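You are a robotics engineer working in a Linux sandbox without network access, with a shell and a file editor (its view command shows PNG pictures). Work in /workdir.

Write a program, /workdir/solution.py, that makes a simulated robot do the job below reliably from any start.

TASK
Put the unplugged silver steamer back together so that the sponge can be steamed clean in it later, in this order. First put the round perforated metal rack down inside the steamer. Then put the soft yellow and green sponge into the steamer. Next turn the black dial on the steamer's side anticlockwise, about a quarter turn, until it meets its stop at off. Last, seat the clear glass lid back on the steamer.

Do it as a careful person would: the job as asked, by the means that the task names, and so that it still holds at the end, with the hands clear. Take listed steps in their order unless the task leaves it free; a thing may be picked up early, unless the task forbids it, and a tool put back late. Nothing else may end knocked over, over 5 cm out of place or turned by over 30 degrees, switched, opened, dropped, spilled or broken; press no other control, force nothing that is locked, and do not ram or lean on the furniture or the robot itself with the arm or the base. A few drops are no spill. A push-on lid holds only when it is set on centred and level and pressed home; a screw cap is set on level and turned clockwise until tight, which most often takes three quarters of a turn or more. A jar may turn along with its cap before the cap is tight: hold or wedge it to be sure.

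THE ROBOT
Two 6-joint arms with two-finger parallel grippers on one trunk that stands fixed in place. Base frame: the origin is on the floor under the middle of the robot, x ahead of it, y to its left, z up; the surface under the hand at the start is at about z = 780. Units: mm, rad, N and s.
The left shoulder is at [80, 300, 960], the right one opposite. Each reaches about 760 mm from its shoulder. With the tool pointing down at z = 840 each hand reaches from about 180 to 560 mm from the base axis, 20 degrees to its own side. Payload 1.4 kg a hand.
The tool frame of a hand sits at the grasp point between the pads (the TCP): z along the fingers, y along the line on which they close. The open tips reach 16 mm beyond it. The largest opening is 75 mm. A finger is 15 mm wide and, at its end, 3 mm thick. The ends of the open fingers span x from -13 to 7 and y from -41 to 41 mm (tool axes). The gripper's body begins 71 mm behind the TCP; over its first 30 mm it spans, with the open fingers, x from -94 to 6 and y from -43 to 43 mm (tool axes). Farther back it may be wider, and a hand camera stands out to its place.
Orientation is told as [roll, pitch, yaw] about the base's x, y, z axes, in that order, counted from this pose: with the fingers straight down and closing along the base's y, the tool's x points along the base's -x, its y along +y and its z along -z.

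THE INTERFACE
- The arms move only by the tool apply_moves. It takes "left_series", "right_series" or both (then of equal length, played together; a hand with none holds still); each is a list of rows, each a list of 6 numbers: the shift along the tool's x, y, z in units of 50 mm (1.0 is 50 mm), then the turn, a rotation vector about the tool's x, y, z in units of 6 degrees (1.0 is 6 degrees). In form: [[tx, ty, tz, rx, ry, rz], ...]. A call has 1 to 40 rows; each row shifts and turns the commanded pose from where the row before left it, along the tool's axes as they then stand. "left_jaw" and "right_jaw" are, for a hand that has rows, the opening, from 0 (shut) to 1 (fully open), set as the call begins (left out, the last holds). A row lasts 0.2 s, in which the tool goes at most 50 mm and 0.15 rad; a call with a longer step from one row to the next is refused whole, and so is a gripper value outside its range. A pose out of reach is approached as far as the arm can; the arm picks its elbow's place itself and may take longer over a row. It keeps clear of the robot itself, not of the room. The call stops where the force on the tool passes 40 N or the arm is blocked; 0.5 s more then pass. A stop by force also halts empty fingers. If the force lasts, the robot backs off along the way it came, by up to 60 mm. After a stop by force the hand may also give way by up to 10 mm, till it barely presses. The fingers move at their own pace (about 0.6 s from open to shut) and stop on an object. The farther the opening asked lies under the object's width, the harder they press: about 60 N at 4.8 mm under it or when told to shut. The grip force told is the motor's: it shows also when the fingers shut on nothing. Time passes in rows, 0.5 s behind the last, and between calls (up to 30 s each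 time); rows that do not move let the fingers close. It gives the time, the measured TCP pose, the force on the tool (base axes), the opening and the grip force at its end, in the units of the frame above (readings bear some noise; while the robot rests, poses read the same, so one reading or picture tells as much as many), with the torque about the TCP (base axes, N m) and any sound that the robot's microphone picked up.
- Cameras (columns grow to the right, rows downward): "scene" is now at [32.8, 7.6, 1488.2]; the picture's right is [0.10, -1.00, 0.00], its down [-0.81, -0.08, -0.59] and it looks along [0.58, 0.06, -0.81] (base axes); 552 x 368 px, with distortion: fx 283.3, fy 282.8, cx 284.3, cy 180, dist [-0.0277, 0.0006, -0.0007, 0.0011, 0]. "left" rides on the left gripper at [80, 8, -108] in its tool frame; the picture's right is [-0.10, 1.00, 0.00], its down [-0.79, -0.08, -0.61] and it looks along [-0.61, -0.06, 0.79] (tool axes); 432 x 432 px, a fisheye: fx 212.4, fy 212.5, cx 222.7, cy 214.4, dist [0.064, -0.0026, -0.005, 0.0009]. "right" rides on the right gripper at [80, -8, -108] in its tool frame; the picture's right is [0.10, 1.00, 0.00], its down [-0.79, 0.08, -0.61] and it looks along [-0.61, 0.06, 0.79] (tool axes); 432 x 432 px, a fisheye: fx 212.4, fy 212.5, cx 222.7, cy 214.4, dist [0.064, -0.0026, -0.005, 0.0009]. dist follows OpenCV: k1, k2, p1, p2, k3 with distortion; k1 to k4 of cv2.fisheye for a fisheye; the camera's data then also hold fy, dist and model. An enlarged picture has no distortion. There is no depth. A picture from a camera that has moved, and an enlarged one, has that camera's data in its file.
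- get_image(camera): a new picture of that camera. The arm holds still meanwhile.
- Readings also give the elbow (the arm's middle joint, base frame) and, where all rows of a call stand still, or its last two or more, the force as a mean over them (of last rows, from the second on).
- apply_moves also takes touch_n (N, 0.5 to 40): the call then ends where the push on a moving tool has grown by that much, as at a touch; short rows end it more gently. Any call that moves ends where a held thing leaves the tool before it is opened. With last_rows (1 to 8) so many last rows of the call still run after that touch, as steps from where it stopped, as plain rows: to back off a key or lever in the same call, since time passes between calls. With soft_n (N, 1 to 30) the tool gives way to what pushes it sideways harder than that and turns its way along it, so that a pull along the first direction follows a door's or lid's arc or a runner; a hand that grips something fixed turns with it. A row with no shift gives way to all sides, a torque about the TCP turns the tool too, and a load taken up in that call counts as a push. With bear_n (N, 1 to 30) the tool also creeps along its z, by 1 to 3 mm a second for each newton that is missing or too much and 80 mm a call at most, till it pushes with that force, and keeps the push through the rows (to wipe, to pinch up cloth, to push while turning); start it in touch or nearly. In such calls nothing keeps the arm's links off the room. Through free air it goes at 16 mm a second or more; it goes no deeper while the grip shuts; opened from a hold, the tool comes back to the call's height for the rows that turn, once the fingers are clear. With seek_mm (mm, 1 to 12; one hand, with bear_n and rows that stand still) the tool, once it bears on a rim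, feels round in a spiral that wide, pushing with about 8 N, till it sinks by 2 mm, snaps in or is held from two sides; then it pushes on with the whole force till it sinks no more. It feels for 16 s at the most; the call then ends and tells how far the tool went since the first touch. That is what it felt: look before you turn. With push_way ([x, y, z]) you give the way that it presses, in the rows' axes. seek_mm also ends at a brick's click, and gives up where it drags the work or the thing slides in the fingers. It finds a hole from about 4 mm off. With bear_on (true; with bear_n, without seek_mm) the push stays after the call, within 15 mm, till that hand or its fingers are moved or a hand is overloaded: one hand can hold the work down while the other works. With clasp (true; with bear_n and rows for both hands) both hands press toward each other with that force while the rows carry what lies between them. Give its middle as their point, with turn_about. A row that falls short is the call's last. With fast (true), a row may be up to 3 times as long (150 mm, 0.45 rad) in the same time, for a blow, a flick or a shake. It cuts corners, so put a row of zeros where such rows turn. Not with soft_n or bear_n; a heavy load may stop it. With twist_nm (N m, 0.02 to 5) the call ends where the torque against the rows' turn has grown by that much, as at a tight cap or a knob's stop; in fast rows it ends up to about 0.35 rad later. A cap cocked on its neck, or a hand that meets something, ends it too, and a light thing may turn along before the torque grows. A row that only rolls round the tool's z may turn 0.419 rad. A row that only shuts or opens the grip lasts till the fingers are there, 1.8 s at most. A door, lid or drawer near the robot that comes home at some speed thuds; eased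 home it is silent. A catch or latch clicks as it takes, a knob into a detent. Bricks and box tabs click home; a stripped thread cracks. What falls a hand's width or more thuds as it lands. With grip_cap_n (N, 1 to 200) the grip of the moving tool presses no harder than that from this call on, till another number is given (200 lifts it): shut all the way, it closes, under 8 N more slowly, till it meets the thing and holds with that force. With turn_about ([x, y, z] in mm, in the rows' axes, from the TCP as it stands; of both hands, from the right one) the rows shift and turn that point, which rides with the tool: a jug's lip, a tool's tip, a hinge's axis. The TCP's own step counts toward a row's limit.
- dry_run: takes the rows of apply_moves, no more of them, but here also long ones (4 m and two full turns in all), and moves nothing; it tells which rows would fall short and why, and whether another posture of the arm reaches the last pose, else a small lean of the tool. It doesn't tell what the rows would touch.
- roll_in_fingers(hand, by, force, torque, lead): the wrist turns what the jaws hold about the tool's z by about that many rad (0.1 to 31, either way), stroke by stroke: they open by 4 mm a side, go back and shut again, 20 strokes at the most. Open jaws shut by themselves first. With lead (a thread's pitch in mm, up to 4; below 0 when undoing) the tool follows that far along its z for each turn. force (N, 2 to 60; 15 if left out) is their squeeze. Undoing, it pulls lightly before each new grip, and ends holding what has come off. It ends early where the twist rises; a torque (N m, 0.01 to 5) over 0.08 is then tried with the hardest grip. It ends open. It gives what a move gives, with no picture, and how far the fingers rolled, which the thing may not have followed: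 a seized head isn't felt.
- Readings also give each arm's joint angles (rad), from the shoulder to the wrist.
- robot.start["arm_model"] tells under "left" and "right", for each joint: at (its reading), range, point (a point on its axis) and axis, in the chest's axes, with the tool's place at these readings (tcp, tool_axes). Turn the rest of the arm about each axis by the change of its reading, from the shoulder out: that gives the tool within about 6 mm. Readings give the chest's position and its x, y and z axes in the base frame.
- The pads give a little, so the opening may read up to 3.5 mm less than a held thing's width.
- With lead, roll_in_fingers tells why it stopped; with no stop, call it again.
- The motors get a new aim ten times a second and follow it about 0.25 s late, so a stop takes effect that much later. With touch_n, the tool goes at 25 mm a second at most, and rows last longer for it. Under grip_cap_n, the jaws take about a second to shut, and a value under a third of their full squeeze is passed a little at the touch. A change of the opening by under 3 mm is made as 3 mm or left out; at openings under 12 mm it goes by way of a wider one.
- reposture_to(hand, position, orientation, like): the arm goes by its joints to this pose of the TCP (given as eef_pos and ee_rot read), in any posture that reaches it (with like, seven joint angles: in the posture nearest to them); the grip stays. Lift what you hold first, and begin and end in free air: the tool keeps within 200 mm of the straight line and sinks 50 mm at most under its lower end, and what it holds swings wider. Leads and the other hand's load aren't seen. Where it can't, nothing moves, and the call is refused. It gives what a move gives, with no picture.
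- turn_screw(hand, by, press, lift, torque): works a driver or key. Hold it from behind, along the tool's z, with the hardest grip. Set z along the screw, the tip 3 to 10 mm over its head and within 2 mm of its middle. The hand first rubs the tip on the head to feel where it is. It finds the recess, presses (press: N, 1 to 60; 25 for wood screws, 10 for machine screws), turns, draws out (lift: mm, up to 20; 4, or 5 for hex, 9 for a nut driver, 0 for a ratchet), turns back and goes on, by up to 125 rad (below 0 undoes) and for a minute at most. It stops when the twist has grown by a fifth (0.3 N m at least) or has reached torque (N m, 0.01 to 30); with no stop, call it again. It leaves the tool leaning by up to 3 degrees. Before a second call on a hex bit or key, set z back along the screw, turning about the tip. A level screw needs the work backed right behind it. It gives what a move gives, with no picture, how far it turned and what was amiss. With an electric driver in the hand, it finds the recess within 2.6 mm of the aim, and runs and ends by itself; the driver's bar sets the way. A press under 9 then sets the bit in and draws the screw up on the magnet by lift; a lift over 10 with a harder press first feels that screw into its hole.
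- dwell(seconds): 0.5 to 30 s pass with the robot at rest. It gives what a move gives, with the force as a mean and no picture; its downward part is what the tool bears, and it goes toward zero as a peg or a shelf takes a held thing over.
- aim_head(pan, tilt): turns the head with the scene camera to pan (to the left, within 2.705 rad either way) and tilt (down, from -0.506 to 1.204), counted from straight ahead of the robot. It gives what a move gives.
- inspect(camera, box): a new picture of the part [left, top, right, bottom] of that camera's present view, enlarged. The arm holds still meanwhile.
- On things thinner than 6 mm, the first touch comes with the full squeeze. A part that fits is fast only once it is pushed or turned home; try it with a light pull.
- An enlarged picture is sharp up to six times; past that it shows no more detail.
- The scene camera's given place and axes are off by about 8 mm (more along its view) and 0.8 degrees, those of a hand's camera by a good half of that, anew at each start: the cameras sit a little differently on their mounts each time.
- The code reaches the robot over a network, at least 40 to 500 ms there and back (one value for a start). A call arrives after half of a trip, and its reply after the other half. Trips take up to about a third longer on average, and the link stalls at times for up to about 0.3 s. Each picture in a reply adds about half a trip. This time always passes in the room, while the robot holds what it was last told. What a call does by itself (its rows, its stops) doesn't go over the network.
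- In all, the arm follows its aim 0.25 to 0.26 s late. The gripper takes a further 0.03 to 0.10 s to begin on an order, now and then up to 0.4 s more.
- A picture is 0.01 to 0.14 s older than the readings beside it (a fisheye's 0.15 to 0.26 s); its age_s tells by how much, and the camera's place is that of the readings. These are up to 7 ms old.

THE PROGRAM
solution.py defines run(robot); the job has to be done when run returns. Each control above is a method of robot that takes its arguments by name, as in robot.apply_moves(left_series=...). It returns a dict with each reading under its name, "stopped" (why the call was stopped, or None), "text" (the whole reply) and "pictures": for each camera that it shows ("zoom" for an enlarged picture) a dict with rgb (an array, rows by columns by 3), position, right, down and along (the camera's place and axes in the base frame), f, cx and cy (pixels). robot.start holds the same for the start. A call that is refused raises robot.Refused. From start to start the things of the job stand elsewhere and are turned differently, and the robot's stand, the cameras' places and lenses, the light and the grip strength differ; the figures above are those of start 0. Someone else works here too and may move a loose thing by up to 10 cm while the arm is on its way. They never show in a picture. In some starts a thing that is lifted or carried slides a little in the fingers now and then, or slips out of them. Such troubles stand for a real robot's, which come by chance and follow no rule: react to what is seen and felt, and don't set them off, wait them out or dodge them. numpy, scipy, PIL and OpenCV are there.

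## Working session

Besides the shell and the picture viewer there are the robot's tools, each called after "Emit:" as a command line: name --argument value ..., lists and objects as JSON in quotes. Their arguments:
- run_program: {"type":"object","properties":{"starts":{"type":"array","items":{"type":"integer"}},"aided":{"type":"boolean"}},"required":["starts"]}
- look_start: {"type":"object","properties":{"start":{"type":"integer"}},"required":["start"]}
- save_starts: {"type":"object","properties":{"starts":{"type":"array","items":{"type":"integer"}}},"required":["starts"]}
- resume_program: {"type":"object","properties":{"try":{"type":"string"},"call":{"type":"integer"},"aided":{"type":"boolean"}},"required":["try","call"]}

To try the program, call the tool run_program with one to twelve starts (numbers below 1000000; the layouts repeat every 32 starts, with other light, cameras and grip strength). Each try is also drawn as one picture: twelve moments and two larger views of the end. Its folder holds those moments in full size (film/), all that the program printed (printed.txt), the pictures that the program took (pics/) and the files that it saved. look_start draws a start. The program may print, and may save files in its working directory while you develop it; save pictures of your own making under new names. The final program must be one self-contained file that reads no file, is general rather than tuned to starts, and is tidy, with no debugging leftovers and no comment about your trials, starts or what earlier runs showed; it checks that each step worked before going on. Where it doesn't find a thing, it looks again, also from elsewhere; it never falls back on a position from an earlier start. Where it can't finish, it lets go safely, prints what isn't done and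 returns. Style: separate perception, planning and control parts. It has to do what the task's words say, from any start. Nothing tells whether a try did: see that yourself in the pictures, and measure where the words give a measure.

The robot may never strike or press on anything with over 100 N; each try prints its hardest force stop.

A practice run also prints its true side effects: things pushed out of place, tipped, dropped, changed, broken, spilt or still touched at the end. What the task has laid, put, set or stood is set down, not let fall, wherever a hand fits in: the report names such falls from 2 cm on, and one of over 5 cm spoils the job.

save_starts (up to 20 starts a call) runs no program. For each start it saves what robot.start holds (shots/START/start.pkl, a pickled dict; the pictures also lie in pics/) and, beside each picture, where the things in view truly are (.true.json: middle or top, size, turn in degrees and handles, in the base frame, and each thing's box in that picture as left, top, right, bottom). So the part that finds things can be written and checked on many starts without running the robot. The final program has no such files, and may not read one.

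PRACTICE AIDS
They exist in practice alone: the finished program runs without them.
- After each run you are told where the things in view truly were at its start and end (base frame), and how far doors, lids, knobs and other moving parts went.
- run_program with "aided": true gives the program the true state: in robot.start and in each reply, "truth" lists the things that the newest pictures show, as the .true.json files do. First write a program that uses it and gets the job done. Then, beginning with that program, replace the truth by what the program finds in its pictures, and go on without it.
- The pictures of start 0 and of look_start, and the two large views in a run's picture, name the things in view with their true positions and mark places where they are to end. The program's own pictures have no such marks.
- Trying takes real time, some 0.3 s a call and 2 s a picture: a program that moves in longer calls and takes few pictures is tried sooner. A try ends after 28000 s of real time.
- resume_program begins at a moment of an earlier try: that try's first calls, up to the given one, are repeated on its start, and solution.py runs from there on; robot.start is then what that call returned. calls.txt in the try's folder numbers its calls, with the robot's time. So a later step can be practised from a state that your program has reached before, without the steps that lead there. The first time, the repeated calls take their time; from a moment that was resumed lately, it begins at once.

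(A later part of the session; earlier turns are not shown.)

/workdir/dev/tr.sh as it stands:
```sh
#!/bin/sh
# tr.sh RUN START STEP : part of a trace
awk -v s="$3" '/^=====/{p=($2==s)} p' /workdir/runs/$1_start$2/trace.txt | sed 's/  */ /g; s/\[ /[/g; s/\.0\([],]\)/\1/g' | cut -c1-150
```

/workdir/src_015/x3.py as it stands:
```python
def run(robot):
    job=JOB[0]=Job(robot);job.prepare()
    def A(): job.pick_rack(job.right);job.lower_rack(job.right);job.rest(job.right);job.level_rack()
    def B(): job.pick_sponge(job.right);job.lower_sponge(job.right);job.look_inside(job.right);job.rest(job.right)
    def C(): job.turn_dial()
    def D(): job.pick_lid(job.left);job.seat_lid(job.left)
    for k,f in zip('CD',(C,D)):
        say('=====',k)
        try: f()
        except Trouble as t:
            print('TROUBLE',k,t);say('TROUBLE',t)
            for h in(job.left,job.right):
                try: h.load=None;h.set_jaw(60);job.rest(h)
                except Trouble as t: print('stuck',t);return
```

```bash
cd /workdir; cat src/c_steps.py src/d_hand.py
```

```text
def held(hold, goal):
    """Turns a goal for a held thing's frames into one for the tool's."""
    return lambda T: goal(T @ hold)


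def level_goal(point, stiffness=150.0):
    return lambda T: columns(origin(T) - point, stiffness * (axis(T, 2) - Z))


def plan_grasp(planner, goals, seeds, back, up):
    """Of several goals with their costs, the one that is best to reach and to leave.

    Returns its index, the grasp's posture and the posture that stands off from it.
    """
    plans = []
    for index, (goal, cost) in enumerate(goals):
        if plans and cost > min(plan[0] for plan in plans):
            continue
        q, misfit = planner.posture(goal, seeds)
        way, worst = planner.line(q, -back * axis(planner.arm.tool(q), 2) + up * Z)
        plans.append((cost + misfit + worst, misfit, index, q, way[-1]))
    _, misfit, *plan = min(plans, key=lambda plan: plan[0])
    if misfit > 40:
        raise Trouble('it is out of reach')
    return plan


def rack_hold(slant, leg):
    """The rack in the fingers: its middle lies at a slant from the tool's z, a leg so far round from the pinch."""
    toward = np.array([math.sin(slant), 0, math.cos(slant)])
    x = np.array([math.sin(leg - slant), 0, -math.cos(leg - slant)])
    return frame(60 * toward, np.c_[x, np.cross(Y, x), Y])


def pinch_goal(rack, hold):
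    """The fingers pinch the plate's edge, one above the other; they may dip where the hand needs room."""
    target = rack @ np.linalg.inv(hold)
    return lambda T: columns(origin(T) - origin(target), 120 * (axis(T, 0) - axis(target, 0)),
                             30 * (axis(T, 2) - axis(target, 2) + 0.1 * Z))


def plan_rack_grasp(planner, rack, slant):
    """Returns the rack's frame by the leg to grasp it near, its hold, and the posture that stands off."""
    choices = []
    for leg, cost in ((25, 0), (34, 2), (-35, 4), (43, 6), (-44, 8), (55, 16)):
        for turned in rack @ turns_about_z(2 * math.pi, 3):
            hold = rack_hold(slant, rad(leg))
            aside = abs(wrap(azimuth(axis(turned @ np.linalg.inv(hold), 2)) - planner.arm.bearing(origin(rack))))
            choices += [(turned, hold, cost + 3 * aside)] * int(aside < rad(80))
    choices.sort(key=lambda choice: choice[2])
    seeds = planner.arm.seeds(origin(rack), 6, math.pi / 2, 0.3)
    index, _, ready = plan_grasp(planner, [(pinch_goal(*c[:2]), c[2]) for c in choices], seeds, 50, 0)
    return *choices[index][:2], ready


def plan_rack_approach(planner, rack, hold, q):
    """Postures that slide the open fingers, level, from 50 mm away over the plate's edge."""
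    grasp = planner.posture(pinch_goal(rack, hold), q)[0]
    return planner.line(grasp, -50 * unit(axis(planner.arm.tool(grasp), 2) * [1, 1, 0]))[0][::-1] + [grasp]


def plan_rack_entry(planner, hold):
    """Postures that lower the rack, nearly on edge, from above the rim to the steamer's floor; and their misfit."""
    rim = origin(planner.things['steamer'])

    def standing(R):
        lean = tilt(R)
        lowest = origin(R)[:, 2] - RACK_RADIUS * np.sin(np.minimum(lean, math.pi / 2))
        return columns(0.7 * (lowest - rim[2] + POT_DEPTH), 0.2 * (origin(R) - rim)[:, :2], 14 * (lean - rad(60)),
                       57 * np.maximum(lean - rad(82), 0), 12 * (axis(R, 2)[:, 0] + 0.55))

    q, misfit = planner.posture(held(hold, standing), planner.arm.seeds(rim, 12, 0.0, 0.5))
    low = planner.arm.tool(q) @ hold

    def raised(lift):
        return held(hold, lambda R: columns((origin(R) - origin(low) - Z * lift) * [0.6, 0.6, 1], 60 * (axis(R, 2) - axis(low, 2))))

    return planner.track([raised(lift) for lift in range(20, 240, 20)], q)[0][::-1] + [q], misfit


def plan_rack_push(planner, start, end):
    """Postures that bring the shut fingertips from above the rim to a start and press on to an end; and their miss."""
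    rim = origin(planner.things['steamer'])
    above = (start + rim) / 2 * [1, 1, 0] + Z * (rim[2] + 45)

    def tip_goal(point, weight):
        return lambda T: (place(T, 15 * Z[None])[:, 0] - point) * [1, 1, weight]

    q = planner.posture(tip_goal(above, 1), planner.arm.seeds(rim, 14))[0]
    q = planner.posture(tip_goal(end, 0.3), planner.posture(tip_goal(start, 0.3), q)[0])[0]
    reached = place(planner.arm.tool(q), 15 * Z[None])[0]
    points = np.vstack([np.linspace(reached, start + Z * 15, 5)[1:], np.linspace(start + Z * 15, above, 5)[1:]])
    return planner.track([tip_goal(point, 0.6) for point in points], q)[0][::-1] + [q], norm(reached - end)


def sponge_hold(dip):
    """The sponge in the fingers, taken near one end with the tool dipping so much; the rest extends under the camera."""
    return np.linalg.inv(frame([24, 0, 6], tool_axes(0.0, dip)))


def plan_sponge_entry(planner, hold, floor):
    """Postures that lower the sponge from above the rim till it touches the floor's height; and their misfit."""
    rim = origin(planner.things['steamer'])
    corners = np.array([[x, y, z] for x in (-1, 1) for y in (-1, 1) for z in (-1, 1)]) * (SPONGE_HALF - 2)

    def lying(S):
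        return columns(place(S, corners)[..., 2].min(1) - floor, 0.15 * (origin(S) - rim)[:, :2],
                       8 * axis(S, 0)[:, 2], 30 * axis(S, 1)[:, 2], 80 * np.maximum(tilt(S) - rad(62), 0))

    q, misfit = planner.posture(held(hold, lying), planner.arm.seeds(rim, 8, 0.0, 0.4))
    low = planner.arm.tool(q) @ hold

    def raised(lift):
        return held(hold, lambda S: columns((origin(S) - origin(low) - Z * lift) * [0.5, 0.5, 1], 30 * (S - low)[:, :3, :3].reshape(-1, 9)))

    return planner.track([raised(lift) for lift in range(20, 180, 20)], q)[0][::-1] + [q], misfit


def dial_goal(dial, turn, off=0.0):
    """The pads lie on the dial's bar as it stands after a turn; the fingers may lean within the bar's plane."""
    bar = dial @ spin(turn)
    tip = np.array([[7.0, 0, 15], [-7, 0, 15], [-24, 0, -8]])

    def goal(T):
        local = np.linalg.inv(bar) @ T
        corners = place(local, tip)
        pad = corners[:, :2].mean(1) - 4 * axis(local, 2)
        across = axis(local, 1)
        return columns(0.5 * pad[:, 0], pad[:, 1], corners[..., 2].min(1) - 1 - off,
                       120 * across[:, 0], 45 * across[:, 2], 12 * (axis(local, 2) + Z),
                       60 * np.maximum(axis(local, 2)[:, 2] + 0.7, 0))
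    return goal


def plan_dial(planner, dial, start):
    """Postures that come in to the dial, those that turn it a little past its stop, and their worst misfit."""
    plans, end = [], DIAL_OFF + rad(12)
    for roll in (-math.pi / 2, math.pi / 2):
        seeds = planner.arm.seeds(origin(dial), 8, roll - start, 0.4)
        q = planner.posture(dial_goal(dial, start), seeds)[0]
        turning, misfit = planner.track([dial_goal(dial, turn) for turn in np.linspace(start, end, 11)], q)
        leaving, worst = planner.track([dial_goal(dial, start, off) for off in (10, 20, 30)], q)
        plans.append((leaving[::-1] + [q], turning, max(misfit, worst)))
    return min(plans, key=lambda plan: plan[2])


def knob_goal(lid, dip):
    """The fingers take the lid's knob from its sides, from any bearing, with the camera underneath."""
    knob = origin(lid) + axis(lid, 2) * KNOB_HEIGHT
    return lambda T: columns(origin(T) - knob, 150 * axis(T, 1)[:, 2], 90 * (axis(T, 2)[:, 2] + math.sin(dip)),
                             90 * (axis(T, 0)[:, 2] + math.cos(dip)))


def plan_lid_seat(planner, hold, lift):
    """The posture that holds the lid level, so far above its seat; and its misfit."""
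    home = origin(planner.things['steamer']) + Z * (lift - LID_SKIRT)
    return planner.posture(held(hold, level_goal(home)), planner.arm.seeds(home, 6, 0.0, 0.4))


# ---------------------------------------------------------------- control

class Link:
    """The robot together with its newest readings."""

    def __init__(self, robot):
        self.robot, self.readings = robot, dict(robot.start)

    def call(self, control, **arguments):
        try:
            reply = getattr(self.robot, control)(**arguments)
        except self.robot.Refused as refusal:
            raise Trouble(f'the robot refused {control}: {refusal}') from None
        self.readings.update(reply)
        return reply


class Hand:
    """Moves one arm through postures. The soft joints trail their command, so the command leads by sag and drag."""

    FRICTION = np.radians([0.2, 0.5, 0.4, 0.3, 0.3, 0.3])
    GRIPS = {'rack': (0.8, 6), 'sponge': (12, 67), 'dial': (5, 14), 'lid': (34, 50)}

    def __init__(self, link, name):
        self.link, self.name = link, name
        self.arm = Arm(link.robot.start, name)
        self.load, self.source, self.unclasp, self.way_back = None, None, None, []
        self.restart()

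    def read(self, key):
        return self.link.readings[f'{self.name}_{key}']

    def reading(self):
        return frame(self.read('eef_pos'), Rotation.from_euler('xyz', self.read('ee_rot')).as_matrix() * [-1, 1, -1])

    def tool(self):
        return self.arm.biased(self.reading())

    def posture(self):
        return np.array(self.read('joint angles'))[Arm.JOINTS]

    def restart(self):
        """Takes up the command from where the arm is, as the robot does after a stop."""
        self.aim, self.sag, self.drag = self.reading(), np.zeros(6), np.zeros(6)
        self.goal = self.command = self.posture()

    def rows_through(self, commands, pace):
        """The rows that take the commanded pose through postures, at up to pace mm a row and easing to a halt."""
        way = np.vstack([self.command, *np.linspace([self.command, *commands[:-1]], commands, 9, axis=1)[:, 1:]])
        tools = self.arm.chain(way)[0]
        turns = np.maximum(norm(turn_between(tools[:-1], tools[1:])), 0.7 * norm(np.diff(way, axis=0)))
        marks = np.cumsum(np.r_[0, np.maximum(norm(np.diff(origin(tools), axis=0)), max(200, pace / 0.12) * turns)])
        left = [0.0]
        while left[-1] <= marks[-1]:
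            left.append(left[-1] + min(pace, 1.5 + 0.35 * left[-1]))
        aims = self.arm.chain(columns(*(np.interp(marks[-1] - left[-2::-1], marks, joint) for joint in way.T)))[0]
        steps = np.linalg.inv([self.aim, *aims[:-1]]) @ aims
        self.aim, self.command = aims[-1], way[-1]
        return columns(origin(steps) / 50, turn_between(np.eye(4), steps) / rad(6))

    def play(self, rows, jaw=None, **options):
        if jaw is not None:
            options[f'{self.name}_jaw'] = float(np.clip(jaw / 75, 0, 1))
        try:
            for i in range(0, len(rows), 40):
                reply = self.link.call('apply_moves', **{f'{self.name}_series': rows[i:i + 40].tolist()}, **options)
                if reply['stopped'] or any('out of reach' in key for key in reply):
                    raise Trouble(f"the {self.name} arm fell short: {reply['stopped'] or 'out of reach'}")
        except Trouble:
            self.restart()
            raise

    def follow(self, path, pace=40.0, jaw=None, **options):
        """Runs through postures at up to pace mm a row."""
        commands = []
        for q in path:
            self.drag, self.goal = np.clip(self.drag + 2 * (q - self.goal), -self.FRICTION, self.FRICTION), q
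            commands.append(np.clip(q + self.sag + self.drag, *self.arm.hard_limits))
        self.play(self.rows_through(commands, pace), jaw, **options)

    def enter(self, path, pace=15.0, **options):
        """Follows a path into a tight place and notes the way back out."""
        self.way_back = [self.goal, *path[:-1]][::-1] + self.way_back
        self.follow(path, pace, **options)

    def leave(self, pace=20.0):
        """Goes back out the way it came; where that falls short, it skips ahead on the way."""
        while self.way_back:
            try:
                self.follow(self.way_back, pace)
                self.way_back = []
            except Trouble:
                gaps = norm(origin(self.arm.chain(np.array(self.way_back))[0] - self.reading()))
                if len(gaps) == 1 and gaps[0] > 25:
                    raise
                self.way_back = self.way_back[min(np.argmin(gaps) + 1, max(len(gaps) - 1, 1)):]

    def synchronise(self):
        """At rest and empty the arm is where it is commanded; a stop may have shifted that command."""
        if self.load is None and norm(self.lag()[0]) > 6:
            self.aim = self.aim @ np.linalg.inv(self.arm.chain(self.goal[None])[0][0]) @ self.reading()

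    def lag(self):
        """The shift and the turn from where the tool is to where it should be."""
        tool, wanted = self.tool(), self.arm.tool(self.goal)
        return origin(wanted) - origin(tool), turn_between(tool, wanted)

    def trim(self):
        """Adds to the lead the least change of the joints that makes up for the lag."""
        goal, now = pose_goal(self.arm.chain(self.goal[None])[0][0]), self.posture()
        residuals = goal(self.arm.chain(now + 1e-4 * np.eye(7, 6, -1))[0])
        J = (residuals[1:] - residuals[0]) / 1e-4
        change = -np.linalg.solve(J @ J.T + 60 ** 2 * np.eye(6), J @ goal(self.reading()[None])[0])
        self.sag = np.clip(self.sag + change, -0.3, 0.3)
        self.drag = np.clip(self.drag + change, -self.FRICTION, self.FRICTION)

    def settle(self, within=2.5, tries=3):
        for _ in range(tries):
            shift, turn = self.lag()
            if norm(shift) < within and norm(turn) < within / 100:
                break
            self.trim()
            self.follow([self.goal], pace=15.0)

    def set_jaw(self, opening, **options):
        self.play(np.zeros((3, 6)), opening, **options)

    def grip(self, force):
        """Shuts the fingers. A first, passing touch of the pads can stop the call; then it is taken up again."""
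        goal, sag = self.goal, self.sag
        try:
            self.set_jaw(0, grip_cap_n=force)
        except Trouble:
            self.sag = sag
            self.follow([goal], 8.0)
            self.set_jaw(0, grip_cap_n=force)

    def holds(self, name):
        return self.GRIPS[name][0] < self.read('opening') < self.GRIPS[name][1]


class Eyes:
    """Takes pictures and finds things in them. The world is the base frame as the levelled scene camera sees it."""

    GAZES = ((0.0, 0.98), (-0.35, 0.9), (0.35, 0.9))
    HALF_SIZE = {'steamer': 150, 'rack': 100, 'sponge': 80, 'lid': 125, 'held lid': 125}
    SCENE_SUPPORT = {'steamer': 0.35, 'rack': 0.5, 'sponge': 0.45, 'lid': 0.42, 'held lid': 0.3}
    HAND_SUPPORT = {'steamer': 0.27, 'rack': 0.33, 'sponge': 0.4, 'lid': 0.22, 'dial': 0.3}
    TURN_TRUST = {'steamer': (1, 1, 0.5), 'rack': 1, 'sponge': (0.4, 0.4, 1), 'lid': (1, 1, 0), 'dial': 0.7}

    def __init__(self, link):
        self.link, self.gaze, self.overview = link, None, None
        self.scene_mount, self.correction = np.eye(4), np.eye(4)
        self.hand_mounts = {'left': np.zeros(3), 'right': np.zeros(3)}

    def picture(self, camera, correction, around=None, point=None, half=None):
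        """A whole picture; or, given one, its enlarged part that spans half so many mm around a point."""
        if around is None:
            return View(self.link.call('get_image', camera=camera)['pictures'][camera], correction)
        size = np.array(around.brightness.shape[::-1])
        reach = np.minimum(half * around.pixels_per_mm(point) * size / size[1], size / 2)
        middle = np.clip(around.project(point), reach, size - reach)
        box = [int(value) for value in np.r_[middle - reach, middle + reach]]
        return View(self.link.call('inspect', camera=camera, box=box)['pictures']['zoom'], correction)

    def survey(self, gaze):
        if gaze != self.gaze:
            self.link.call('aim_head', pan=gaze[0], tilt=gaze[1])
        self.gaze, self.overview = gaze, self.picture('scene', np.eye(4))
        camera = self.overview.camera
        self.overview.camera = camera @ self.scene_mount
        self.correction = self.overview.camera @ np.linalg.inv(camera)

    def close_up(self, point, half):
        """An enlarged scene picture; the head is raised for what is high above the table."""
        gaze = (0.0, 0.72) if point[2] > TABLE_Z + RIM_HEIGHT + 15 else self.GAZES[0]
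        size = np.array([1.0, 1.0]) if self.overview is None else np.array(self.overview.brightness.shape[::-1])
        margin = half * self.overview.pixels_per_mm(point)
        if gaze != self.gaze and norm(outside(self.overview.project(point), margin, size - margin)) > 0:
            self.survey(gaze)
        return self.picture('scene', self.correction, self.overview, point, half)

    def measure(self, name, guess, reach=25.0, lean=0.04, depth=14.0, turned=False):
        """A thing's frame near a guess, by the scene camera; None if it does not show there."""
        view = self.close_up(origin(guess), self.HALF_SIZE[name] + reach / 2)
        T, support = SHAPES[name].measure(view, guess, reach, lean, depth, turned)
        return T if support > self.SCENE_SUPPORT[name] else None

    def find(self, name):
        """A thing's frame anywhere on the table, with other gazes if need be; None if it is not there."""
        for gaze in self.GAZES:
            self.survey(gaze)
            for guess in SHAPES[name].candidates(self.overview, RESTING_Z[name]):
                T = self.measure(name, guess, turned=True)
                if T is not None:
                    return T
        return None

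    def shifted(self, name, thing):
        """A thing's new frame, if it shows, even partly hidden, a little way off its known place; else None."""
        self.survey(self.GAZES[0])
        span = np.arange(-112, 113, 4.0)
        frames = moved(thing, np.array([[x, y, 0] for x in span for y in span]))
        best = frames[np.argmax(self.overview.support(frames, SHAPES[name].coarse, 1.3))]
        T = self.measure(name, best, turned=True) if apart(best, thing) > 9 else None
        return T if T is not None and apart(T, thing) > 8 else None

    def level_by(self, rack):
        if tilt(rack) < rad(4):
            camera = self.overview.camera
            self.scene_mount = self.scene_mount @ np.linalg.inv(camera) @ levelling(camera, rack) @ camera
            self.survey(self.gaze)

    def calibrate(self, hand, picture):
        error, support = mount_error(View(picture), hand.reading(), hand.read('opening'))
        if support > 0.3:
            self.hand_mounts[hand.name] = error

    def hand_view(self, hand, point=None, half=None):
        """The hand camera's picture, placed in the world; enlarged around a point if one is given."""
        correction = hand.tool() @ frame(self.hand_mounts[hand.name]) @ np.linalg.inv(hand.reading())
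        view = self.picture(hand.name, correction)
        return view if point is None else self.picture(hand.name, correction, view, point, half)

    def sight(self, hand, name, thing, reach=40.0):
        """Sets the arm's bias so that its camera sees a thing where it is known to be."""
        view = self.hand_view(hand, origin(thing), 40 + reach) if name == 'dial' else self.hand_view(hand)
        seen, support = SHAPES[name].measure(view, thing, reach, 0.08, reach / 2)
        if support < self.HAND_SUPPORT[name]:
            raise Trouble(f'the {hand.name} hand does not see the {name} where it was')
        turn = rotation(turn_between(seen, thing) * self.TURN_TRUST[name])
        hand.arm.set_bias(hand.reading(), frame(origin(thing), turn) @ frame(-origin(seen)) @ hand.tool())
```

```bash
cd /workdir; cat src/e_job.py; cat src/hooks.py src/x3.py
```

```text
# ---------------------------------------------------------------- the job

class Job:
    """The steps of the job. Each looks how things stand and does what is missing, so it can be taken up again."""

    def __init__(self, robot):
        self.link = Link(robot)
        self.left, self.right = Hand(self.link, 'left'), Hand(self.link, 'right')
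        self.eyes, self.things = Eyes(self.link), {}

    # ------------------------------------------------------------ shared moves

    def planner(self, hand, opening=None, without=None, margin=0.0):
        opening = hand.read('opening') if opening is None else opening
        return Planner(hand.arm, self.things, opening, hand.load, without, margin)

    def go(self, hand, q, jaw=None):
        """Moves through free air to a posture."""
        if hand.load is None:
            hand.sag = np.zeros(6)
        route = self.planner(hand, max(jaw or 0, hand.read('opening'))).route(hand.goal, q)
        hand.follow(route, 40.0 if hand.load is None else 25.0, jaw)

    def rest(self, hand):
        hand.leave()
        hand.arm.forget_bias()
        home = plan_rest(hand.arm)
        if norm(hand.goal - home) > 0.01:
            self.go(hand, home)
            hand.synchronise()

    def note(self, name, T):
        before = axis(self.things[name], 0) if name in self.things else [-1, -0.4, 0]
        self.things[name] = upright(T, RESTING_Z[name])
        if name == 'steamer':
            self.things[name] = self.things[name] @ spin(math.pi * (axis(T, 0) @ before < 0))
            self.things['dial'] = self.things[name] @ DIAL

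    def find(self, name):
        """Looks for a thing on the table; returns its frame, or None."""
        T = self.eyes.find(name)
        if T is not None:
            self.note(name, T)
            return self.things[name]
        if name == 'steamer':
            raise Trouble('the steamer is not to be seen')
        self.things.pop(name, None)
        return None

    def recheck(self, name):
        """Makes sure that nobody has moved a thing while the arm came near."""
        T = self.eyes.shifted(name, self.things[name])
        if T is not None:
            self.note(name, T)
            raise Trouble(f'the {name} has been moved')

    def check_steamer(self, hand):
        """Sets the arm's bias by the steamer's rim."""
        self.eyes.sight(hand, 'steamer', self.things['steamer'])

    def take(self, hand, name, hold):
        """Notes a thing as the hand's load, if the fingers have closed on it."""
        if not hand.holds(name):
            raise Trouble(f'the fingers missed the {name}')
        hand.load, hand.source, hand.way_back = (name, hold), (hand.goal, hand.way_back), []
        del self.things[name]

    def lift(self, hand):
        """Raises the load straight up; the command learns its weight on the way."""
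        for part in (45, 35):
            hand.follow(Planner(hand.arm, {}, 45).line(hand.goal, Z * part)[0], 15.0)
            hand.trim()
        if not hand.holds(hand.load[0]):
            raise Trouble(f'the {hand.load[0]} has slipped out of the fingers')

    def weigh(self, hand, shape, reach, lean, turned=False):
        """Measures with the scene camera how the load lies in the fingers; returns its frame."""
        name, hold = hand.load
        T = self.eyes.measure(shape, hand.tool() @ hold, reach, lean, reach, turned)
        if T is None:
            raise Trouble(f'the {name} is not to be seen in the fingers')
        hand.load = name, np.linalg.inv(hand.tool()) @ T
        return T

    def prepare(self):
        """Swings the arms out of the view, calibrates the cameras and finds the things."""
        for hand in (self.left, self.right):
            self.eyes.calibrate(hand, self.link.robot.start['pictures'][hand.name])
        for hand in (self.left, self.right):
            hand.follow(self.planner(hand).line(hand.goal, Z * 90)[0])
            self.rest(hand)
        rack = self.eyes.find('rack')
        if rack is not None:
            self.eyes.level_by(rack)
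        for name in ('sponge', 'lid'):
            self.find(name)

    def recover(self):
        """Brings both hands clear of the work; they keep what they still hold."""
        for hand in (self.left, self.right):
            if hand.load is not None and not hand.holds(hand.load[0]):
                hand.load, hand.sag = None, np.zeros(6)
            if hand.load is None and hand.unclasp is not None:
                hand.set_jaw(hand.unclasp)
            hand.unclasp = None
            self.rest(hand)

    # ------------------------------------------------------------ the rack

    def put_rack(self):
        hand = self.right
        self.find('steamer')
        if self.find('rack') is not None:
            hand.load = None
            self.pick_rack(hand)
        if hand.load is not None:
            self.lower_rack(hand)
            self.rest(hand)
        self.level_rack()

    def stand_off_rack(self, hand, rack, slant):
        """Brings the open fingers before the plate's edge; returns the rack's frame by the nearest leg, and the hold."""
        planner = self.planner(hand, 40, 'rack')
        rack, hold, ready = plan_rack_grasp(planner, rack, slant)
        self.go(hand, self.planner(hand, 40).line(ready, Z * 60)[0][-1], jaw=40)
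        self.recheck('rack')
        self.eyes.sight(hand, 'rack', rack)
        hand.enter(plan_rack_approach(planner, rack, hold, hand.goal)[:1], 20.0)
        hand.settle()
        return rack, hold

    def pick_rack(self, hand):
        rack = self.things['rack']
        reach = norm((origin(self.things['steamer']) - hand.arm.points[1])[:2])
        slant = rad(np.interp(reach, [570, 645], [35, 55]))
        for _ in range(2):
            rack, hold = self.stand_off_rack(hand, rack, slant)
            view, other = self.eyes.hand_view(hand, origin(rack) - Z * 25, 75), rack @ spin(math.pi / 3)
            if legs_shown(view, rack) >= legs_shown(view, other):
                break
            rack = other
            hand.leave()
        else:
            raise Trouble("the rack's legs are not to be made out")
        self.recheck('rack')
        planner = self.planner(hand, 40, 'rack')
        hand.unclasp = 40
        hand.enter(plan_rack_approach(planner, rack, hold, hand.goal)[1:])
        hand.settle()
        dip = -axis(hand.tool(), 2)[2]
        hand.follow(planner.line(hand.goal, Z * (2 + 70 * dip))[0], 3.0, jaw=0, grip_cap_n=200)
        hand.grip(200)
        self.take(hand, 'rack', hold)
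        self.lift(hand)

    def lower_rack(self, hand):
        hand.arm.forget_bias()
        self.go(hand, plan_rack_entry(self.planner(hand), hand.load[1])[0][0])
        self.recheck('steamer')
        for reach in (25.0, 10.0):
            hand.settle(4.0)
            self.check_steamer(hand)
            self.weigh(hand, 'rack', reach, 0.15, turned=True)
            path = plan_rack_entry(self.planner(hand), hand.load[1])[0]
            hand.follow(path[:1], 15.0)
        for part in (path[1:3], path[3:6], path[6:9], path[9:]):
            hand.trim()
            hand.enter(part, 12.0)
        hand.trim()
        hand.follow(self.planner(hand, without='steamer').line(hand.goal, -Z * 8)[0], 6.0)
        hand.load, hand.unclasp = None, None
        hand.set_jaw(14)
        hand.set_jaw(28)
        hand.leave(12.0)

    def look_inside(self, hand):
        """Looks into the steamer from above; returns the view, placed by the rim."""
        rim = origin(self.things['steamer'])
        self.go(hand, plan_look(self.planner(hand, 0, margin=25.0), rim - Z * 70, rim + Z * 190)[0], jaw=0)
        self.check_steamer(hand)
        return self.eyes.hand_view(hand, rim - Z * 90, 125)

    def find_rack_inside(self, hand, before=None):
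        """The rack's frame in the steamer, its x along the leg that stands highest."""
        T, support = rack_inside(self.look_inside(hand), self.things['steamer'])
        if support < 0.3:
            raise Trouble('the rack is not to be seen in the steamer')
        frames = T @ turns_about_z(2 * math.pi, 6)
        if before is not None and tilt(T) < rad(35):
            frames = frames[np.argmax(axis(frames, 0) @ axis(before, 0))] @ turns_about_z(2 * math.pi, 3)
        return frames[np.argmax(axis(frames, 0)[:, 2])]

    def plan_press(self, hand, rack):
        """The way to press the rack's raised leg down, as near over that leg as the hand gets; and its miss."""
        plate = origin(self.things['steamer']) - Z * (POT_DEPTH - RACK_HEIGHT)
        for out in (48, 56, 65):
            path, miss = plan_rack_push(self.planner(hand, 0), origin(rack) + axis(rack, 0) * out,
                                        plate + heading(azimuth(axis(rack, 0))) * out)
            if miss < 2:
                break
        return path, miss

    def level_rack(self):
        """Presses the leaning rack down onto its feet with the shut fingers."""
        hand = self.left
        rack = self.find_rack_inside(hand)
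        for attempt in range(3):
            if tilt(rack) < rad(6):
                break
            other = self.right if hand is self.left else self.left
            if self.plan_press(other, rack)[1] < self.plan_press(hand, rack)[1] - 4:
                self.rest(hand)
                hand, rack = other, self.find_rack_inside(other, rack)
            self.go(hand, self.plan_press(hand, rack)[0][0], jaw=0)
            self.check_steamer(hand)
            path = self.plan_press(hand, rack)[0]
            hand.enter(path[:5], 20.0)
            hand.trim()
            hand.enter(path[5:], 8.0)
            for _ in range(1 + attempt):
                hand.trim()
                hand.follow(self.planner(hand, 0, 'steamer').line(hand.goal, -Z * 3, 10.0)[0], 6.0)
            hand.sag = np.zeros(6)
            hand.leave()
            rack = self.find_rack_inside(hand, rack)
        self.rest(hand)
        if tilt(rack) >= rad(6):
            print(f'the rack still leans by {math.degrees(tilt(rack)):.0f} degrees')

    # ------------------------------------------------------------ the sponge

    def put_sponge(self):
        hand = self.right
        self.find('steamer')
        if self.find('sponge') is not None:
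            hand.load = None
            self.pick_sponge(hand)
        if hand.load is not None:
            self.lower_sponge(hand)
        inside = sponge_inside(self.look_inside(hand), self.things['steamer'])
        self.rest(hand)
        if inside < 0.3:
            raise Trouble('the sponge is not to be seen in the steamer')

    def pick_sponge(self, hand):
        sponge = self.things['sponge']
        floor = origin(self.things['steamer'])[2] - POT_DEPTH + RACK_HEIGHT
        choices = []
        for hold in (sponge_hold(rad(dip)) for dip in (70, 82, 94, 106)):
            inside = Planner(hand.arm, {'steamer': self.things['steamer']}, 68, ('sponge', hold))
            cost = 2 * plan_sponge_entry(inside, hold, floor)[1]
            choices += [(end, hold, cost) for end in sponge @ turns_about_z(2 * math.pi, 2)]
        choices.sort(key=lambda choice: choice[2])
        goals = [(pose_goal(end @ np.linalg.inv(hold)), cost) for end, hold, cost in choices]
        planner = self.planner(hand, 75, 'sponge')
        index, _, ready = plan_grasp(planner, goals, hand.arm.seeds(origin(sponge), 8), 0, 80)
        sponge, hold, _ = choices[index]

        def above(*lifts):
            return planner.track([pose_goal(moved(sponge @ np.linalg.inv(hold), Z * lift)) for lift in lifts], hand.goal)[0]

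        self.go(hand, ready, jaw=75)
        self.recheck('sponge')
        self.eyes.sight(hand, 'sponge', sponge)
        hand.enter(above(60, 38), 20.0)
        hand.settle()
        self.eyes.sight(hand, 'sponge', sponge, 15.0)
        hand.follow(above(33), 10.0)
        hand.settle()
        hand.unclasp = 75
        hand.enter(above(15, 0), 10.0)
        hand.settle(3.0, 1)
        hand.grip(15)
        self.take(hand, 'sponge', hold)
        self.lift(hand)

    def lower_sponge(self, hand):
        floor = origin(self.things['steamer'])[2] - POT_DEPTH + RACK_HEIGHT + 5
        hand.arm.forget_bias()
        self.go(hand, plan_sponge_entry(self.planner(hand, 68), hand.load[1], floor)[0][0])
        self.recheck('steamer')
        hand.settle(4.0)
        self.check_steamer(hand)
        T, support = SHAPES['sponge'].measure(self.eyes.hand_view(hand), hand.tool() @ hand.load[1], 15.0, 0.25, 8.0)
        if support > 0.35:
            hand.load = 'sponge', np.linalg.inv(hand.tool()) @ T
        path = plan_sponge_entry(self.planner(hand, 68), hand.load[1], floor)[0]
        hand.follow(path[:1], 15.0)
        for part in (path[1:3], path[3:6], path[6:]):
            hand.trim()
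            hand.enter(part, 15.0)
        hand.settle(3.0, 1)
        hand.load, hand.unclasp = None, None
        hand.set_jaw(68)
        hand.leave(15.0)

    # ------------------------------------------------------------ the dial

    def read_dial(self, hand):
        """Looks at the dial from the front; returns the turn of its pointer."""
        dial = self.things['dial']
        eye = origin(dial) + axis(dial, 2) * 190 + Z * 70
        self.go(hand, plan_look(self.planner(hand, 24, margin=20.0), origin(dial), eye)[0], jaw=24)
        turn, support = dial_turn(self.eyes.hand_view(hand, origin(dial), 75), dial)
        if support < 0.4:
            raise Trouble(f'the {hand.name} hand does not see the dial')
        return turn

    def turn_dial(self):
        self.find('steamer')
        hand = min((self.right, self.left), key=lambda hand: plan_dial(self.planner(hand, 24, 'dial'), self.things['dial'], 0.0)[2])
        for slack in (4, 4, 12, 12):
            turn = self.read_dial(hand)
            if turn > DIAL_OFF - rad(slack):
                return self.rest(hand)
            self.twist(hand, turn)
        raise Trouble('the dial does not go to its stop')

    def twist(self, hand, turn):
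        """Takes the dial by its bar, which stands at a turn, and turns it against the stop."""
        dial, planner = self.things['dial'], self.planner(hand, 24, 'dial')
        away = axis(dial, 2) * 15 + Z * 35
        self.go(hand, planner.line(plan_dial(planner, dial, turn)[0][0], away)[0][-1])
        self.recheck('steamer')
        for stage, reach in enumerate((35.0, 10.0)):
            self.eyes.sight(hand, 'dial', dial @ spin(turn), reach)
            entry, turning, _ = plan_dial(planner, dial, turn)
            hand.enter(entry[stage:stage + 1])
            hand.settle()
        hand.unclasp = 24
        hand.enter(entry[2:], 8.0)
        hand.settle(2.5, 1)
        hand.grip(30)
        if not hand.holds('dial'):
            raise Trouble("the fingers missed the dial's bar")
        hand.way_back = planner.line(turning[-2], axis(dial, 2) * 30 + Z * 8)[0]
        hand.way_back += planner.line(hand.way_back[-1], away)[0]
        hand.follow(turning[1:], 15.0)
        hand.follow(turning[-2:-1], 15.0)
        hand.set_jaw(24)
        hand.unclasp = None
        hand.leave(15.0)

    # ------------------------------------------------------------ the lid

    def seat(self):
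        return moved(self.things['steamer'], -Z * LID_SKIRT)

    def is_seated(self, lid):
        return tilt(lid) < rad(1.1) and origin(lid - self.seat())[2] < 5

    def find_lid_on_steamer(self):
        self.eyes.survey(self.eyes.GAZES[0])
        lid = self.eyes.measure('lid', self.seat(), lean=0.08, turned=True)
        if lid is None:
            raise Trouble('the lid is not to be seen')
        self.things['lid'] = lid
        return lid

    def put_lid(self):
        hand = self.left
        if self.find('lid') is not None:
            hand.load = None
        if hand.load is not None or 'lid' in self.things:
            self.find('steamer')
        elif self.is_seated(self.find_lid_on_steamer()):
            return
        if hand.load is None:
            self.pick_lid(hand)
        self.seat_lid(hand)
        self.rest(hand)
        if not self.is_seated(self.find_lid_on_steamer()):
            raise Trouble('the lid is not down on its seat')

    def pick_lid(self, hand):
        lid, goals = self.things['lid'], []
        for dip in np.radians([25, 32, 39, 46, 53]):
            hold = np.linalg.inv(frame(Z * KNOB_HEIGHT, tool_axes(0.0, dip)))
            seat = plan_lid_seat(Planner(hand.arm, {'steamer': self.things['steamer']}, 45), hold, 90)[1]
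            goals.append((knob_goal(lid, dip), 2 * seat + 10 * abs(dip - rad(36))))
        planner = self.planner(hand, 70, 'lid')
        index, _, ready = plan_grasp(planner, goals, hand.arm.seeds(origin(lid), 8, 0.0, 0.5), 55, 20)

        def approach():
            grasp = planner.posture(goals[index][0], hand.goal, near=hand.goal)[0]
            return planner.line(grasp, Z * 10 - 45 * axis(hand.arm.tool(grasp), 2))[0][::-1] + [grasp]

        self.go(hand, ready, jaw=70)
        self.recheck('lid')
        self.eyes.sight(hand, 'lid', lid)
        hand.enter(approach()[:1])
        hand.settle()
        self.eyes.sight(hand, 'lid', lid, 12.0)
        hand.unclasp = 70
        hand.enter(approach())
        hand.settle()
        hand.grip(200)
        self.take(hand, 'lid', np.linalg.inv(hand.tool()) @ lid)
        self.lift(hand)

    def seat_lid(self, hand):
        hand.arm.forget_bias()
        self.go(hand, plan_lid_seat(self.planner(hand), hand.load[1], 70)[0])
        self.recheck('steamer')
        free, home = Planner(hand.arm, {}, 45), origin(self.seat())

        def bring_to(point):
            hand.follow(free.track([held(hand.load[1], level_goal(point))], hand.goal)[0], 6.0)

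        for lift, reach, lean in ((35, 25.0, 0.17), (16, 10.0, 0.06), (12, 6.0, 0.04)):
            hand.settle(4.0, 2)
            self.weigh(hand, 'held lid', reach, lean, turned=reach > 20)
            bring_to(home + Z * lift)
        hand.settle(1.5)
        hand.way_back = [hand.goal]
        aim = home - Z * 2
        for _ in range(5):
            bring_to(aim)
            lid = self.weigh(hand, 'held lid', 8.0, 0.06)
            if self.is_seated(lid) and origin(lid)[2] < home[2] + 2.5:
                break
            aim = aim + (home - origin(lid) + 1.5 * unit(axis(lid, 2) * [1, 1, 0])) * [1, 1, 0.5]
        hand.sag, hand.way_back = np.zeros(6), []
        hand.follow([hand.goal], 6.0)
        hand.load, hand.unclasp = None, None
        hand.set_jaw(70)
        self.things['lid'] = self.seat()
        hand.follow(free.line(hand.goal, Z * 25 - 60 * axis(hand.tool(), 2))[0], 15.0)


def attempt(job, step, tries=5):
    """Runs a step; after a trouble the hands come clear and it is taken up again. Returns whether it got done."""
    for number in range(tries):
        try:
            if number:
                job.recover()
            step()
            return True
        except Trouble as trouble:
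            print(f'{step.__name__}: {trouble}')
    return False


# ======== dev hooks ========
import pickle,time,sys
np.set_printoptions(precision=1,suppress=True,linewidth=220)
LOG=[];NAMES={'rack':'steaming rack','steamer':'food steamer','sponge':'sponge','dial':'food steamer heat dial','lid':'food steamer lid'}
TRUTH={};TAG=[''];OUT=[];N=[0];JOB=[None]
def say(*a):
    if not OUT: OUT.append(open('trace.txt','w'))
    print(*a,file=OUT[0],flush=True)
def caller(k=2,n=2):
    f=sys._getframe(k);o=[]
    while f and len(o)<n:
        if f.f_code.co_name not in('call','follow','picture','hand_view','close_up','wrapped','<module>','enter','<genexpr>','<lambda>'): o.append(f.f_code.co_name)
        f=f.f_back
    return '<'.join(o)
def describe(T):
    R=T[:3,:3];z=R[:,2];az=math.atan2(z[1],z[0]);el=math.asin(np.clip(-z[2],-1,1));y=np.array([-math.sin(az),math.cos(az),0]);x=np.cross(y,z)
    return '%s%s'%(T[:3,3].round().astype(int),np.degrees([az,el,math.atan2(R[:,0]@y,R[:,0]@x)]).round().astype(int))
def thing(T): return '%s yaw %.0f tilt %.1f high %.0f'%(origin(T),np.degrees(azimuth(axis(T,0))),np.degrees(tilt(T)),np.degrees(azimuth(-axis(T,2))))
def truth_frame(name,t):
    c=np.array(t['centre'],float)
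    if name=='sponge':
        k=np.array(t['corners'])[:,:2];e=k[1]-k[0];f=k[2]-k[1];yaw=azimuth(e if norm(e)>norm(f) else f)
    else: yaw=rad(t['yaw']+{'steamer':-90,'rack':17.2,'lid':0}[name])
    return frame([c[0],c[1],RESTING_Z[name]],rotation(Z*yaw))
def brief(t): return ' '.join('%s %s'%(k[0],v) for k,v in t.items() if k in('centre','yaw','tilt','now'))
_call=Link.call
def call(self,control,**a):
    N[0]+=1
    try: r=_call(self,control,**a)
    except Trouble as e: say('   !! refused',N[0],e);raise
    now={n:t for t in r.get('truth',[]) for n in NAMES if NAMES[n]==t['name']}
    for n,t in now.items():
        if n not in TRUTH or brief(TRUTH[n])!=brief(t): say('      TRUE',n,brief(t))
    TRUTH.update(now)
    if r.get('pictures'):
        LOG.append(dict(n=N[0],tag=caller(1,3),control=control,args=a,truth=now,things=dict(JOB[0].things) if JOB[0] else {},readings={k:v for k,v in self.readings.items() if k not in('pictures','text','truth')}))
        pickle.dump(LOG,open('log.pkl','wb'))
    notes=[(k,v) for k,v in r.items() if k not in self.robot.start and not any(w in k for w in('allow','mean','truth','taken','times;'))]
    if notes or r.get('stopped'): say('   !!',N[0],r.get('stopped'),notes)
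    return r
Link.call=call
_follow=Hand.follow
def follow(self,path,*a,**k):
    try: _follow(self,path,*a,**k)
    finally:
        s,t=self.lag();say('  %d %s %s %s lag %s %.1f sag %s F %s op %.1f'%(N[0],self.name[0],caller(),describe(self.tool()),s.round().astype(int),np.degrees(norm(t)),np.degrees(self.sag).round().astype(int),np.round(self.read('force')).astype(int),self.read('opening')))
Hand.follow=follow
_set_jaw=Hand.set_jaw
def set_jaw(self,*a,**k):
    try: _set_jaw(self,*a,**k)
    finally: say('  %d %s jaw %s %s op %.1f'%(N[0],self.name[0],caller(),describe(self.tool()),self.read('opening')))
Hand.set_jaw=set_jaw
_print=print
def print(*a,**k):
    _print(*a,**k)
    if 'file' not in k: say('PRINT',*a)
_picture=Eyes.picture
def picture(self,*a,**k):
    v=_picture(self,*a,**k);LOG[-1]['camera']=v.camera;v.index=len(LOG)-1;pickle.dump(LOG,open('log.pkl','wb'));return v
Eyes.picture=picture
_measure=Shape.measure
def measure(self,view,guess,*a,**k):
    T,q=_measure(self,view,guess,*a,**k);name=[n for n in SHAPES if SHAPES[n] is self][0]
    if hasattr(view,'index'): LOG[view.index].setdefault('fits',[]).append((name,guess,T,q,a,k));pickle.dump(LOG,open('log.pkl','wb'))
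    if JOB[0]: say('    %d fit %s %s %.2f %s off %s %s'%(N[0],name,caller(2,2),q,thing(T),origin(T-guess).round(),np.degrees(turn_between(guess,T)).round()))
    return T,q
Shape.measure=measure
def traced(name,show):
    f=globals()[name]
    def wrapped(*a,**k):
        r=f(*a,**k)
        if JOB[0]: say('    %s'%name,show(r,*a))
        return r
    globals()[name]=wrapped
for n_,s_ in dict(legs_shown=lambda r,v,T:'%.2f yaw %.0f'%(r,np.degrees(azimuth(axis(T,0)))%120),mount_error=lambda r,*a:r,
    plan_rack_entry=lambda r,P,h:'%.0f %s hold %s'%(r[1],thing(P.arm.tool(r[0][-1])@h),origin(h)),plan_rack_push=lambda r,P,*a:'%.0f %s'%(r[1],describe(P.arm.tool(r[0][-1]))),
    plan_sponge_entry=lambda r,P,h,f:'%.0f %s'%(r[1],thing(P.arm.tool(r[0][-1])@h)),plan_dial=lambda r,*a:'%.0f'%r[2],sponge_inside=lambda r,*a:'%.2f'%r,dial_turn=lambda r,*a:'%.2f turn %.0f'%(r[1],np.degrees(r[0]))).items():
    if n_ in globals(): traced(n_,s_)
traced('rack_inside',lambda r,v,S:'%.2f %s rel %s'%(r[1],thing(r[0]),origin(r[0])-30*axis(r[0],2)-origin(S)))
def run(robot):
    job=JOB[0]=Job(robot);job.prepare()
    for step in (job.put_rack,job.put_sponge,job.turn_dial,job.put_lid):
        say('=====',step.__name__)
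        if not attempt(job,step,3):
            print('FAILED',step.__name__)
            try: job.recover()
            except Trouble as t: print('stuck',t);return
            if job.right.load: return
```

```bash
cd /workdir; cp -r src src_017; dev/tr.sh 017 2 put_rack | cut -c1-220
```

```text
===== put_rack
 14 fit steamer measure<find 0.58 [642.8 -4.3 1021.2] yaw -175 tilt 0.3 high 92 off [1. 2. 1.] [0. 0. -175.]
 16 fit rack measure<find 0.96 [650.4 -267.4 840.4] yaw 28 tilt 0.1 high 16 off [-4. -3. 0.] [0. -0. 28.]
 17 r go<stand_off_rack [649 -366 906][60 3 90] lag [-1 0 -3] 0.4 sag [0 0 0 0 0 0] F [-6 2 2] op 40.1
 19 fit rack sight<stand_off_rack 0.53 [645.7 -280.3 838.2] yaw -92 tilt 5.3 high -30 off [-5. -13. -2.] [-3. -5. 0.]
 TRUE rack c [674, -294, 819] y -147.0 t 45
 20 r stand_off_rack<pick_rack [650 -370 844][60 4 90] lag [0 4 -4] 0.4 sag [0 0 0 0 0 0] F [-9 4 4] op 40.1
 TRUE rack c [681, -294, 818] y -159.0 t 45
 21 r settle<stand_off_rack [650 -363 837][60 5 90] lag [-1 -3 3] 0.3 sag [0 0 0 0 0 0] F [8 -4 -2] op 40.1
 22 r settle<stand_off_rack [649 -366 835][60 5 91] lag [1 0 5] 0.7 sag [0 0 0 0 0 0] F [-6 4 1] op 40.1
 TRUE rack c [681, -293, 818] y -160.0 t 45
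 23 r settle<stand_off_rack [648 -365 833][60 5 91] lag [1 -1 7] 0.7 sag [0 0 0 0 0 0] F [-8 4 0] op 40.1
 legs_shown 0.03 yaw 28
 legs_shown 0.07 yaw 88
 26 r leave<pick_rack [656 -355 897][61 3 96] lag [1 -1 4] 0.4 sag [0 0 0 0 0 0] F [8 -3 -3] op 40.1
 27 r go<stand_off_rack [574 -330 901][11 9 90] lag [0 1 4] 0.5 sag [0 0 0 0 0 0] F [3 0 -3] op 40.1
 29 fit rack measure<shifted 0.14 [595.2 -314.6 829.5] yaw 17 tilt 4.9 high 113 off [-3. -7. -10.] [4. 2. -11.]
 30 fit rack sight<stand_off_rack 0.18 [668.2 -259.3 860.3] yaw -155 tilt 0.9 high -146 off [18. 8. 20.] [-1. 1. -3.]
PRINT put_rack: the right hand does not see the rack where it was
 31 r go<rest [234 -626 1009][-62 60 0] lag [0 0 1] 0.4 sag [0 0 0 0 0 0] F [0 0 -2] op 40.1
 33 fit steamer measure<find 0.58 [642.6 -4.2 1021.4] yaw -175 tilt 0.3 high 98 off [1. 2. 1.] [-0. 0. -175.]
 35 fit rack measure<find 0.06 [679.2 312.7 814.1] yaw -5 tilt 2.8 high -171 off [-11. 7. -26.] [-1. 3. -5.]
 36 fit rack measure<find 0.07 [374.5 202. 849.2] yaw -0 tilt 1.8 high -46 off [20. 10. 9.] [-1. -1. -0.]
 37 fit rack measure<find 0.05 [681.8 113.1 841.3] yaw 27 tilt 2.0 high 74 off [4. -7. 1.] [2. -1. 27.]
 40 fit rack measure<find 0.06 [701.2 298.5 837.4] yaw -26 tilt 0.9 high -166 off [11. -2. -3.] [-0. 1. -26.]
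 41 fit rack measure<find 0.07 [585.8 -177.5 839.7] yaw -27 tilt 1.1 high -165 off [-8. -4. -0.] [-1. 1. -27.]
 42 fit rack measure<find 0.08 [802.8 300.2 837.4] yaw -20 tilt 3.3 high -164 off [5. -6. -3.] [-1. 3. -20.]
 45 fit rack measure<find 0.07 [683.4 313.3 810.8] yaw 1 tilt 3.4 high -167 off [-13. 7. -29.] [-1. 3. 1.]
 46 fit rack measure<find 0.09 [798.7 298.8 840.1] yaw -16 tilt 3.0 high -174 off [1. -13. 0.] [-1. 3. -16.]
 47 fit rack measure<find 0.07 [588.6 -186. 835.3] yaw 19 tilt 3.2 high 127 off [-5. -30. -5.] [3. 1. 19.]
 48 l go<look_inside [583 -5 1061][-9 51 138] lag [0 -1 -2] 0.1 sag [0 0 0 0 0 0] F [-4 4 -2] op 0.0
 49 fit steamer sight<check_steamer 0.34 [646.3 -17.8 1032.9] yaw 176 tilt 1.3 high -94 off [4. -14. 13.] [-1. -0. -9.]
 rack_inside 0.03 [641.9 7. 899.5] yaw 28 tilt 6.7 high -8 rel [2.7 10.7 -150.3]
PRINT put_rack: the rack is not to be seen in the steamer
 52 l go<rest [234 627 1009][62 60 0] lag [0 0 1] 0.1 sag [0 0 0 0 0 0] F [1 1 -1] op 0.0
 55 fit steamer measure<find 0.58 [642.5 -4.2 1021.4] yaw -175 tilt 0.3 high 102 off [1. 2. 1.] [-0. 0. -175.]
 57 fit rack measure<find 0.06 [676.7 311.4 816.7] yaw -5 tilt 2.9 high -170 off [-13. 5. -23.] [-1. 3. -5.]
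 58 fit rack measure<find 0.05 [699.2 147.5 850.9] yaw 3 tilt 2.5 high 156 off [15. 15. 11.] [1. 2. 3.]
 59 fit rack measure<find 0.08 [797.3 299.4 841.5] yaw 4 tilt 3.8 high -156 off [-1. -7. 2.] [-1. 4. 5.]
 62 fit rack measure<find 0.06 [704.1 299.4 834. ] yaw -25 tilt 1.5 high 121 off [8. -1. -6.] [1. 1. -25.]
 63 fit rack measure<find 0.09 [799.7 298.8 839.1] yaw -16 tilt 3.1 high -167 off [2. -7. -1.] [-1. 3. -16.]
 64 fit rack measure<find 0.05 [653.8 154.4 834.1] yaw 4 tilt 1.8 high -48 off [-18. 34. -6.] [-1. -1. 4.]
 67 fit rack measure<find 0.05 [682.5 313.4 810.4] yaw -5 tilt 2.7 high -162 off [-14. 7. -30.] [-1. 2. -5.]
 68 fit rack measure<find 0.08 [801.1 300.1 838.3] yaw -24 tilt 3.2 high -169 off [3. -12. -2.] [-1. 3. -24.]
 69 fit rack measure<find 0.07 [669.1 -163.4 830. ] yaw -13 tilt 4.0 high -145 off [3. -1. -10.] [-3. 3. -13.]
 70 l go<look_inside [582 -5 1056][-9 51 138] lag [0 0 3] 0.4 sag [0 0 0 0 0 0] F [1 -1 1] op 0.0
 71 fit steamer sight<check_steamer 0.37 [646.2 -18.2 1033.2] yaw 177 tilt 1.4 high -60 off [4. -14. 13.] [-1. -1. -8.]
 rack_inside 0.04 [644. 10.2 894.6] yaw 12 tilt 20.4 high -87 rel [2. 4. -153.6]
PRINT put_rack: the rack is not to be seen in the steamer
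PRINT FAILED put_rack
 74 l go<rest [234 627 1010][62 60 0] lag [0 0 1] 0.1 sag [0 0 0 0 0 0] F [2 6 3] op 0.0
```

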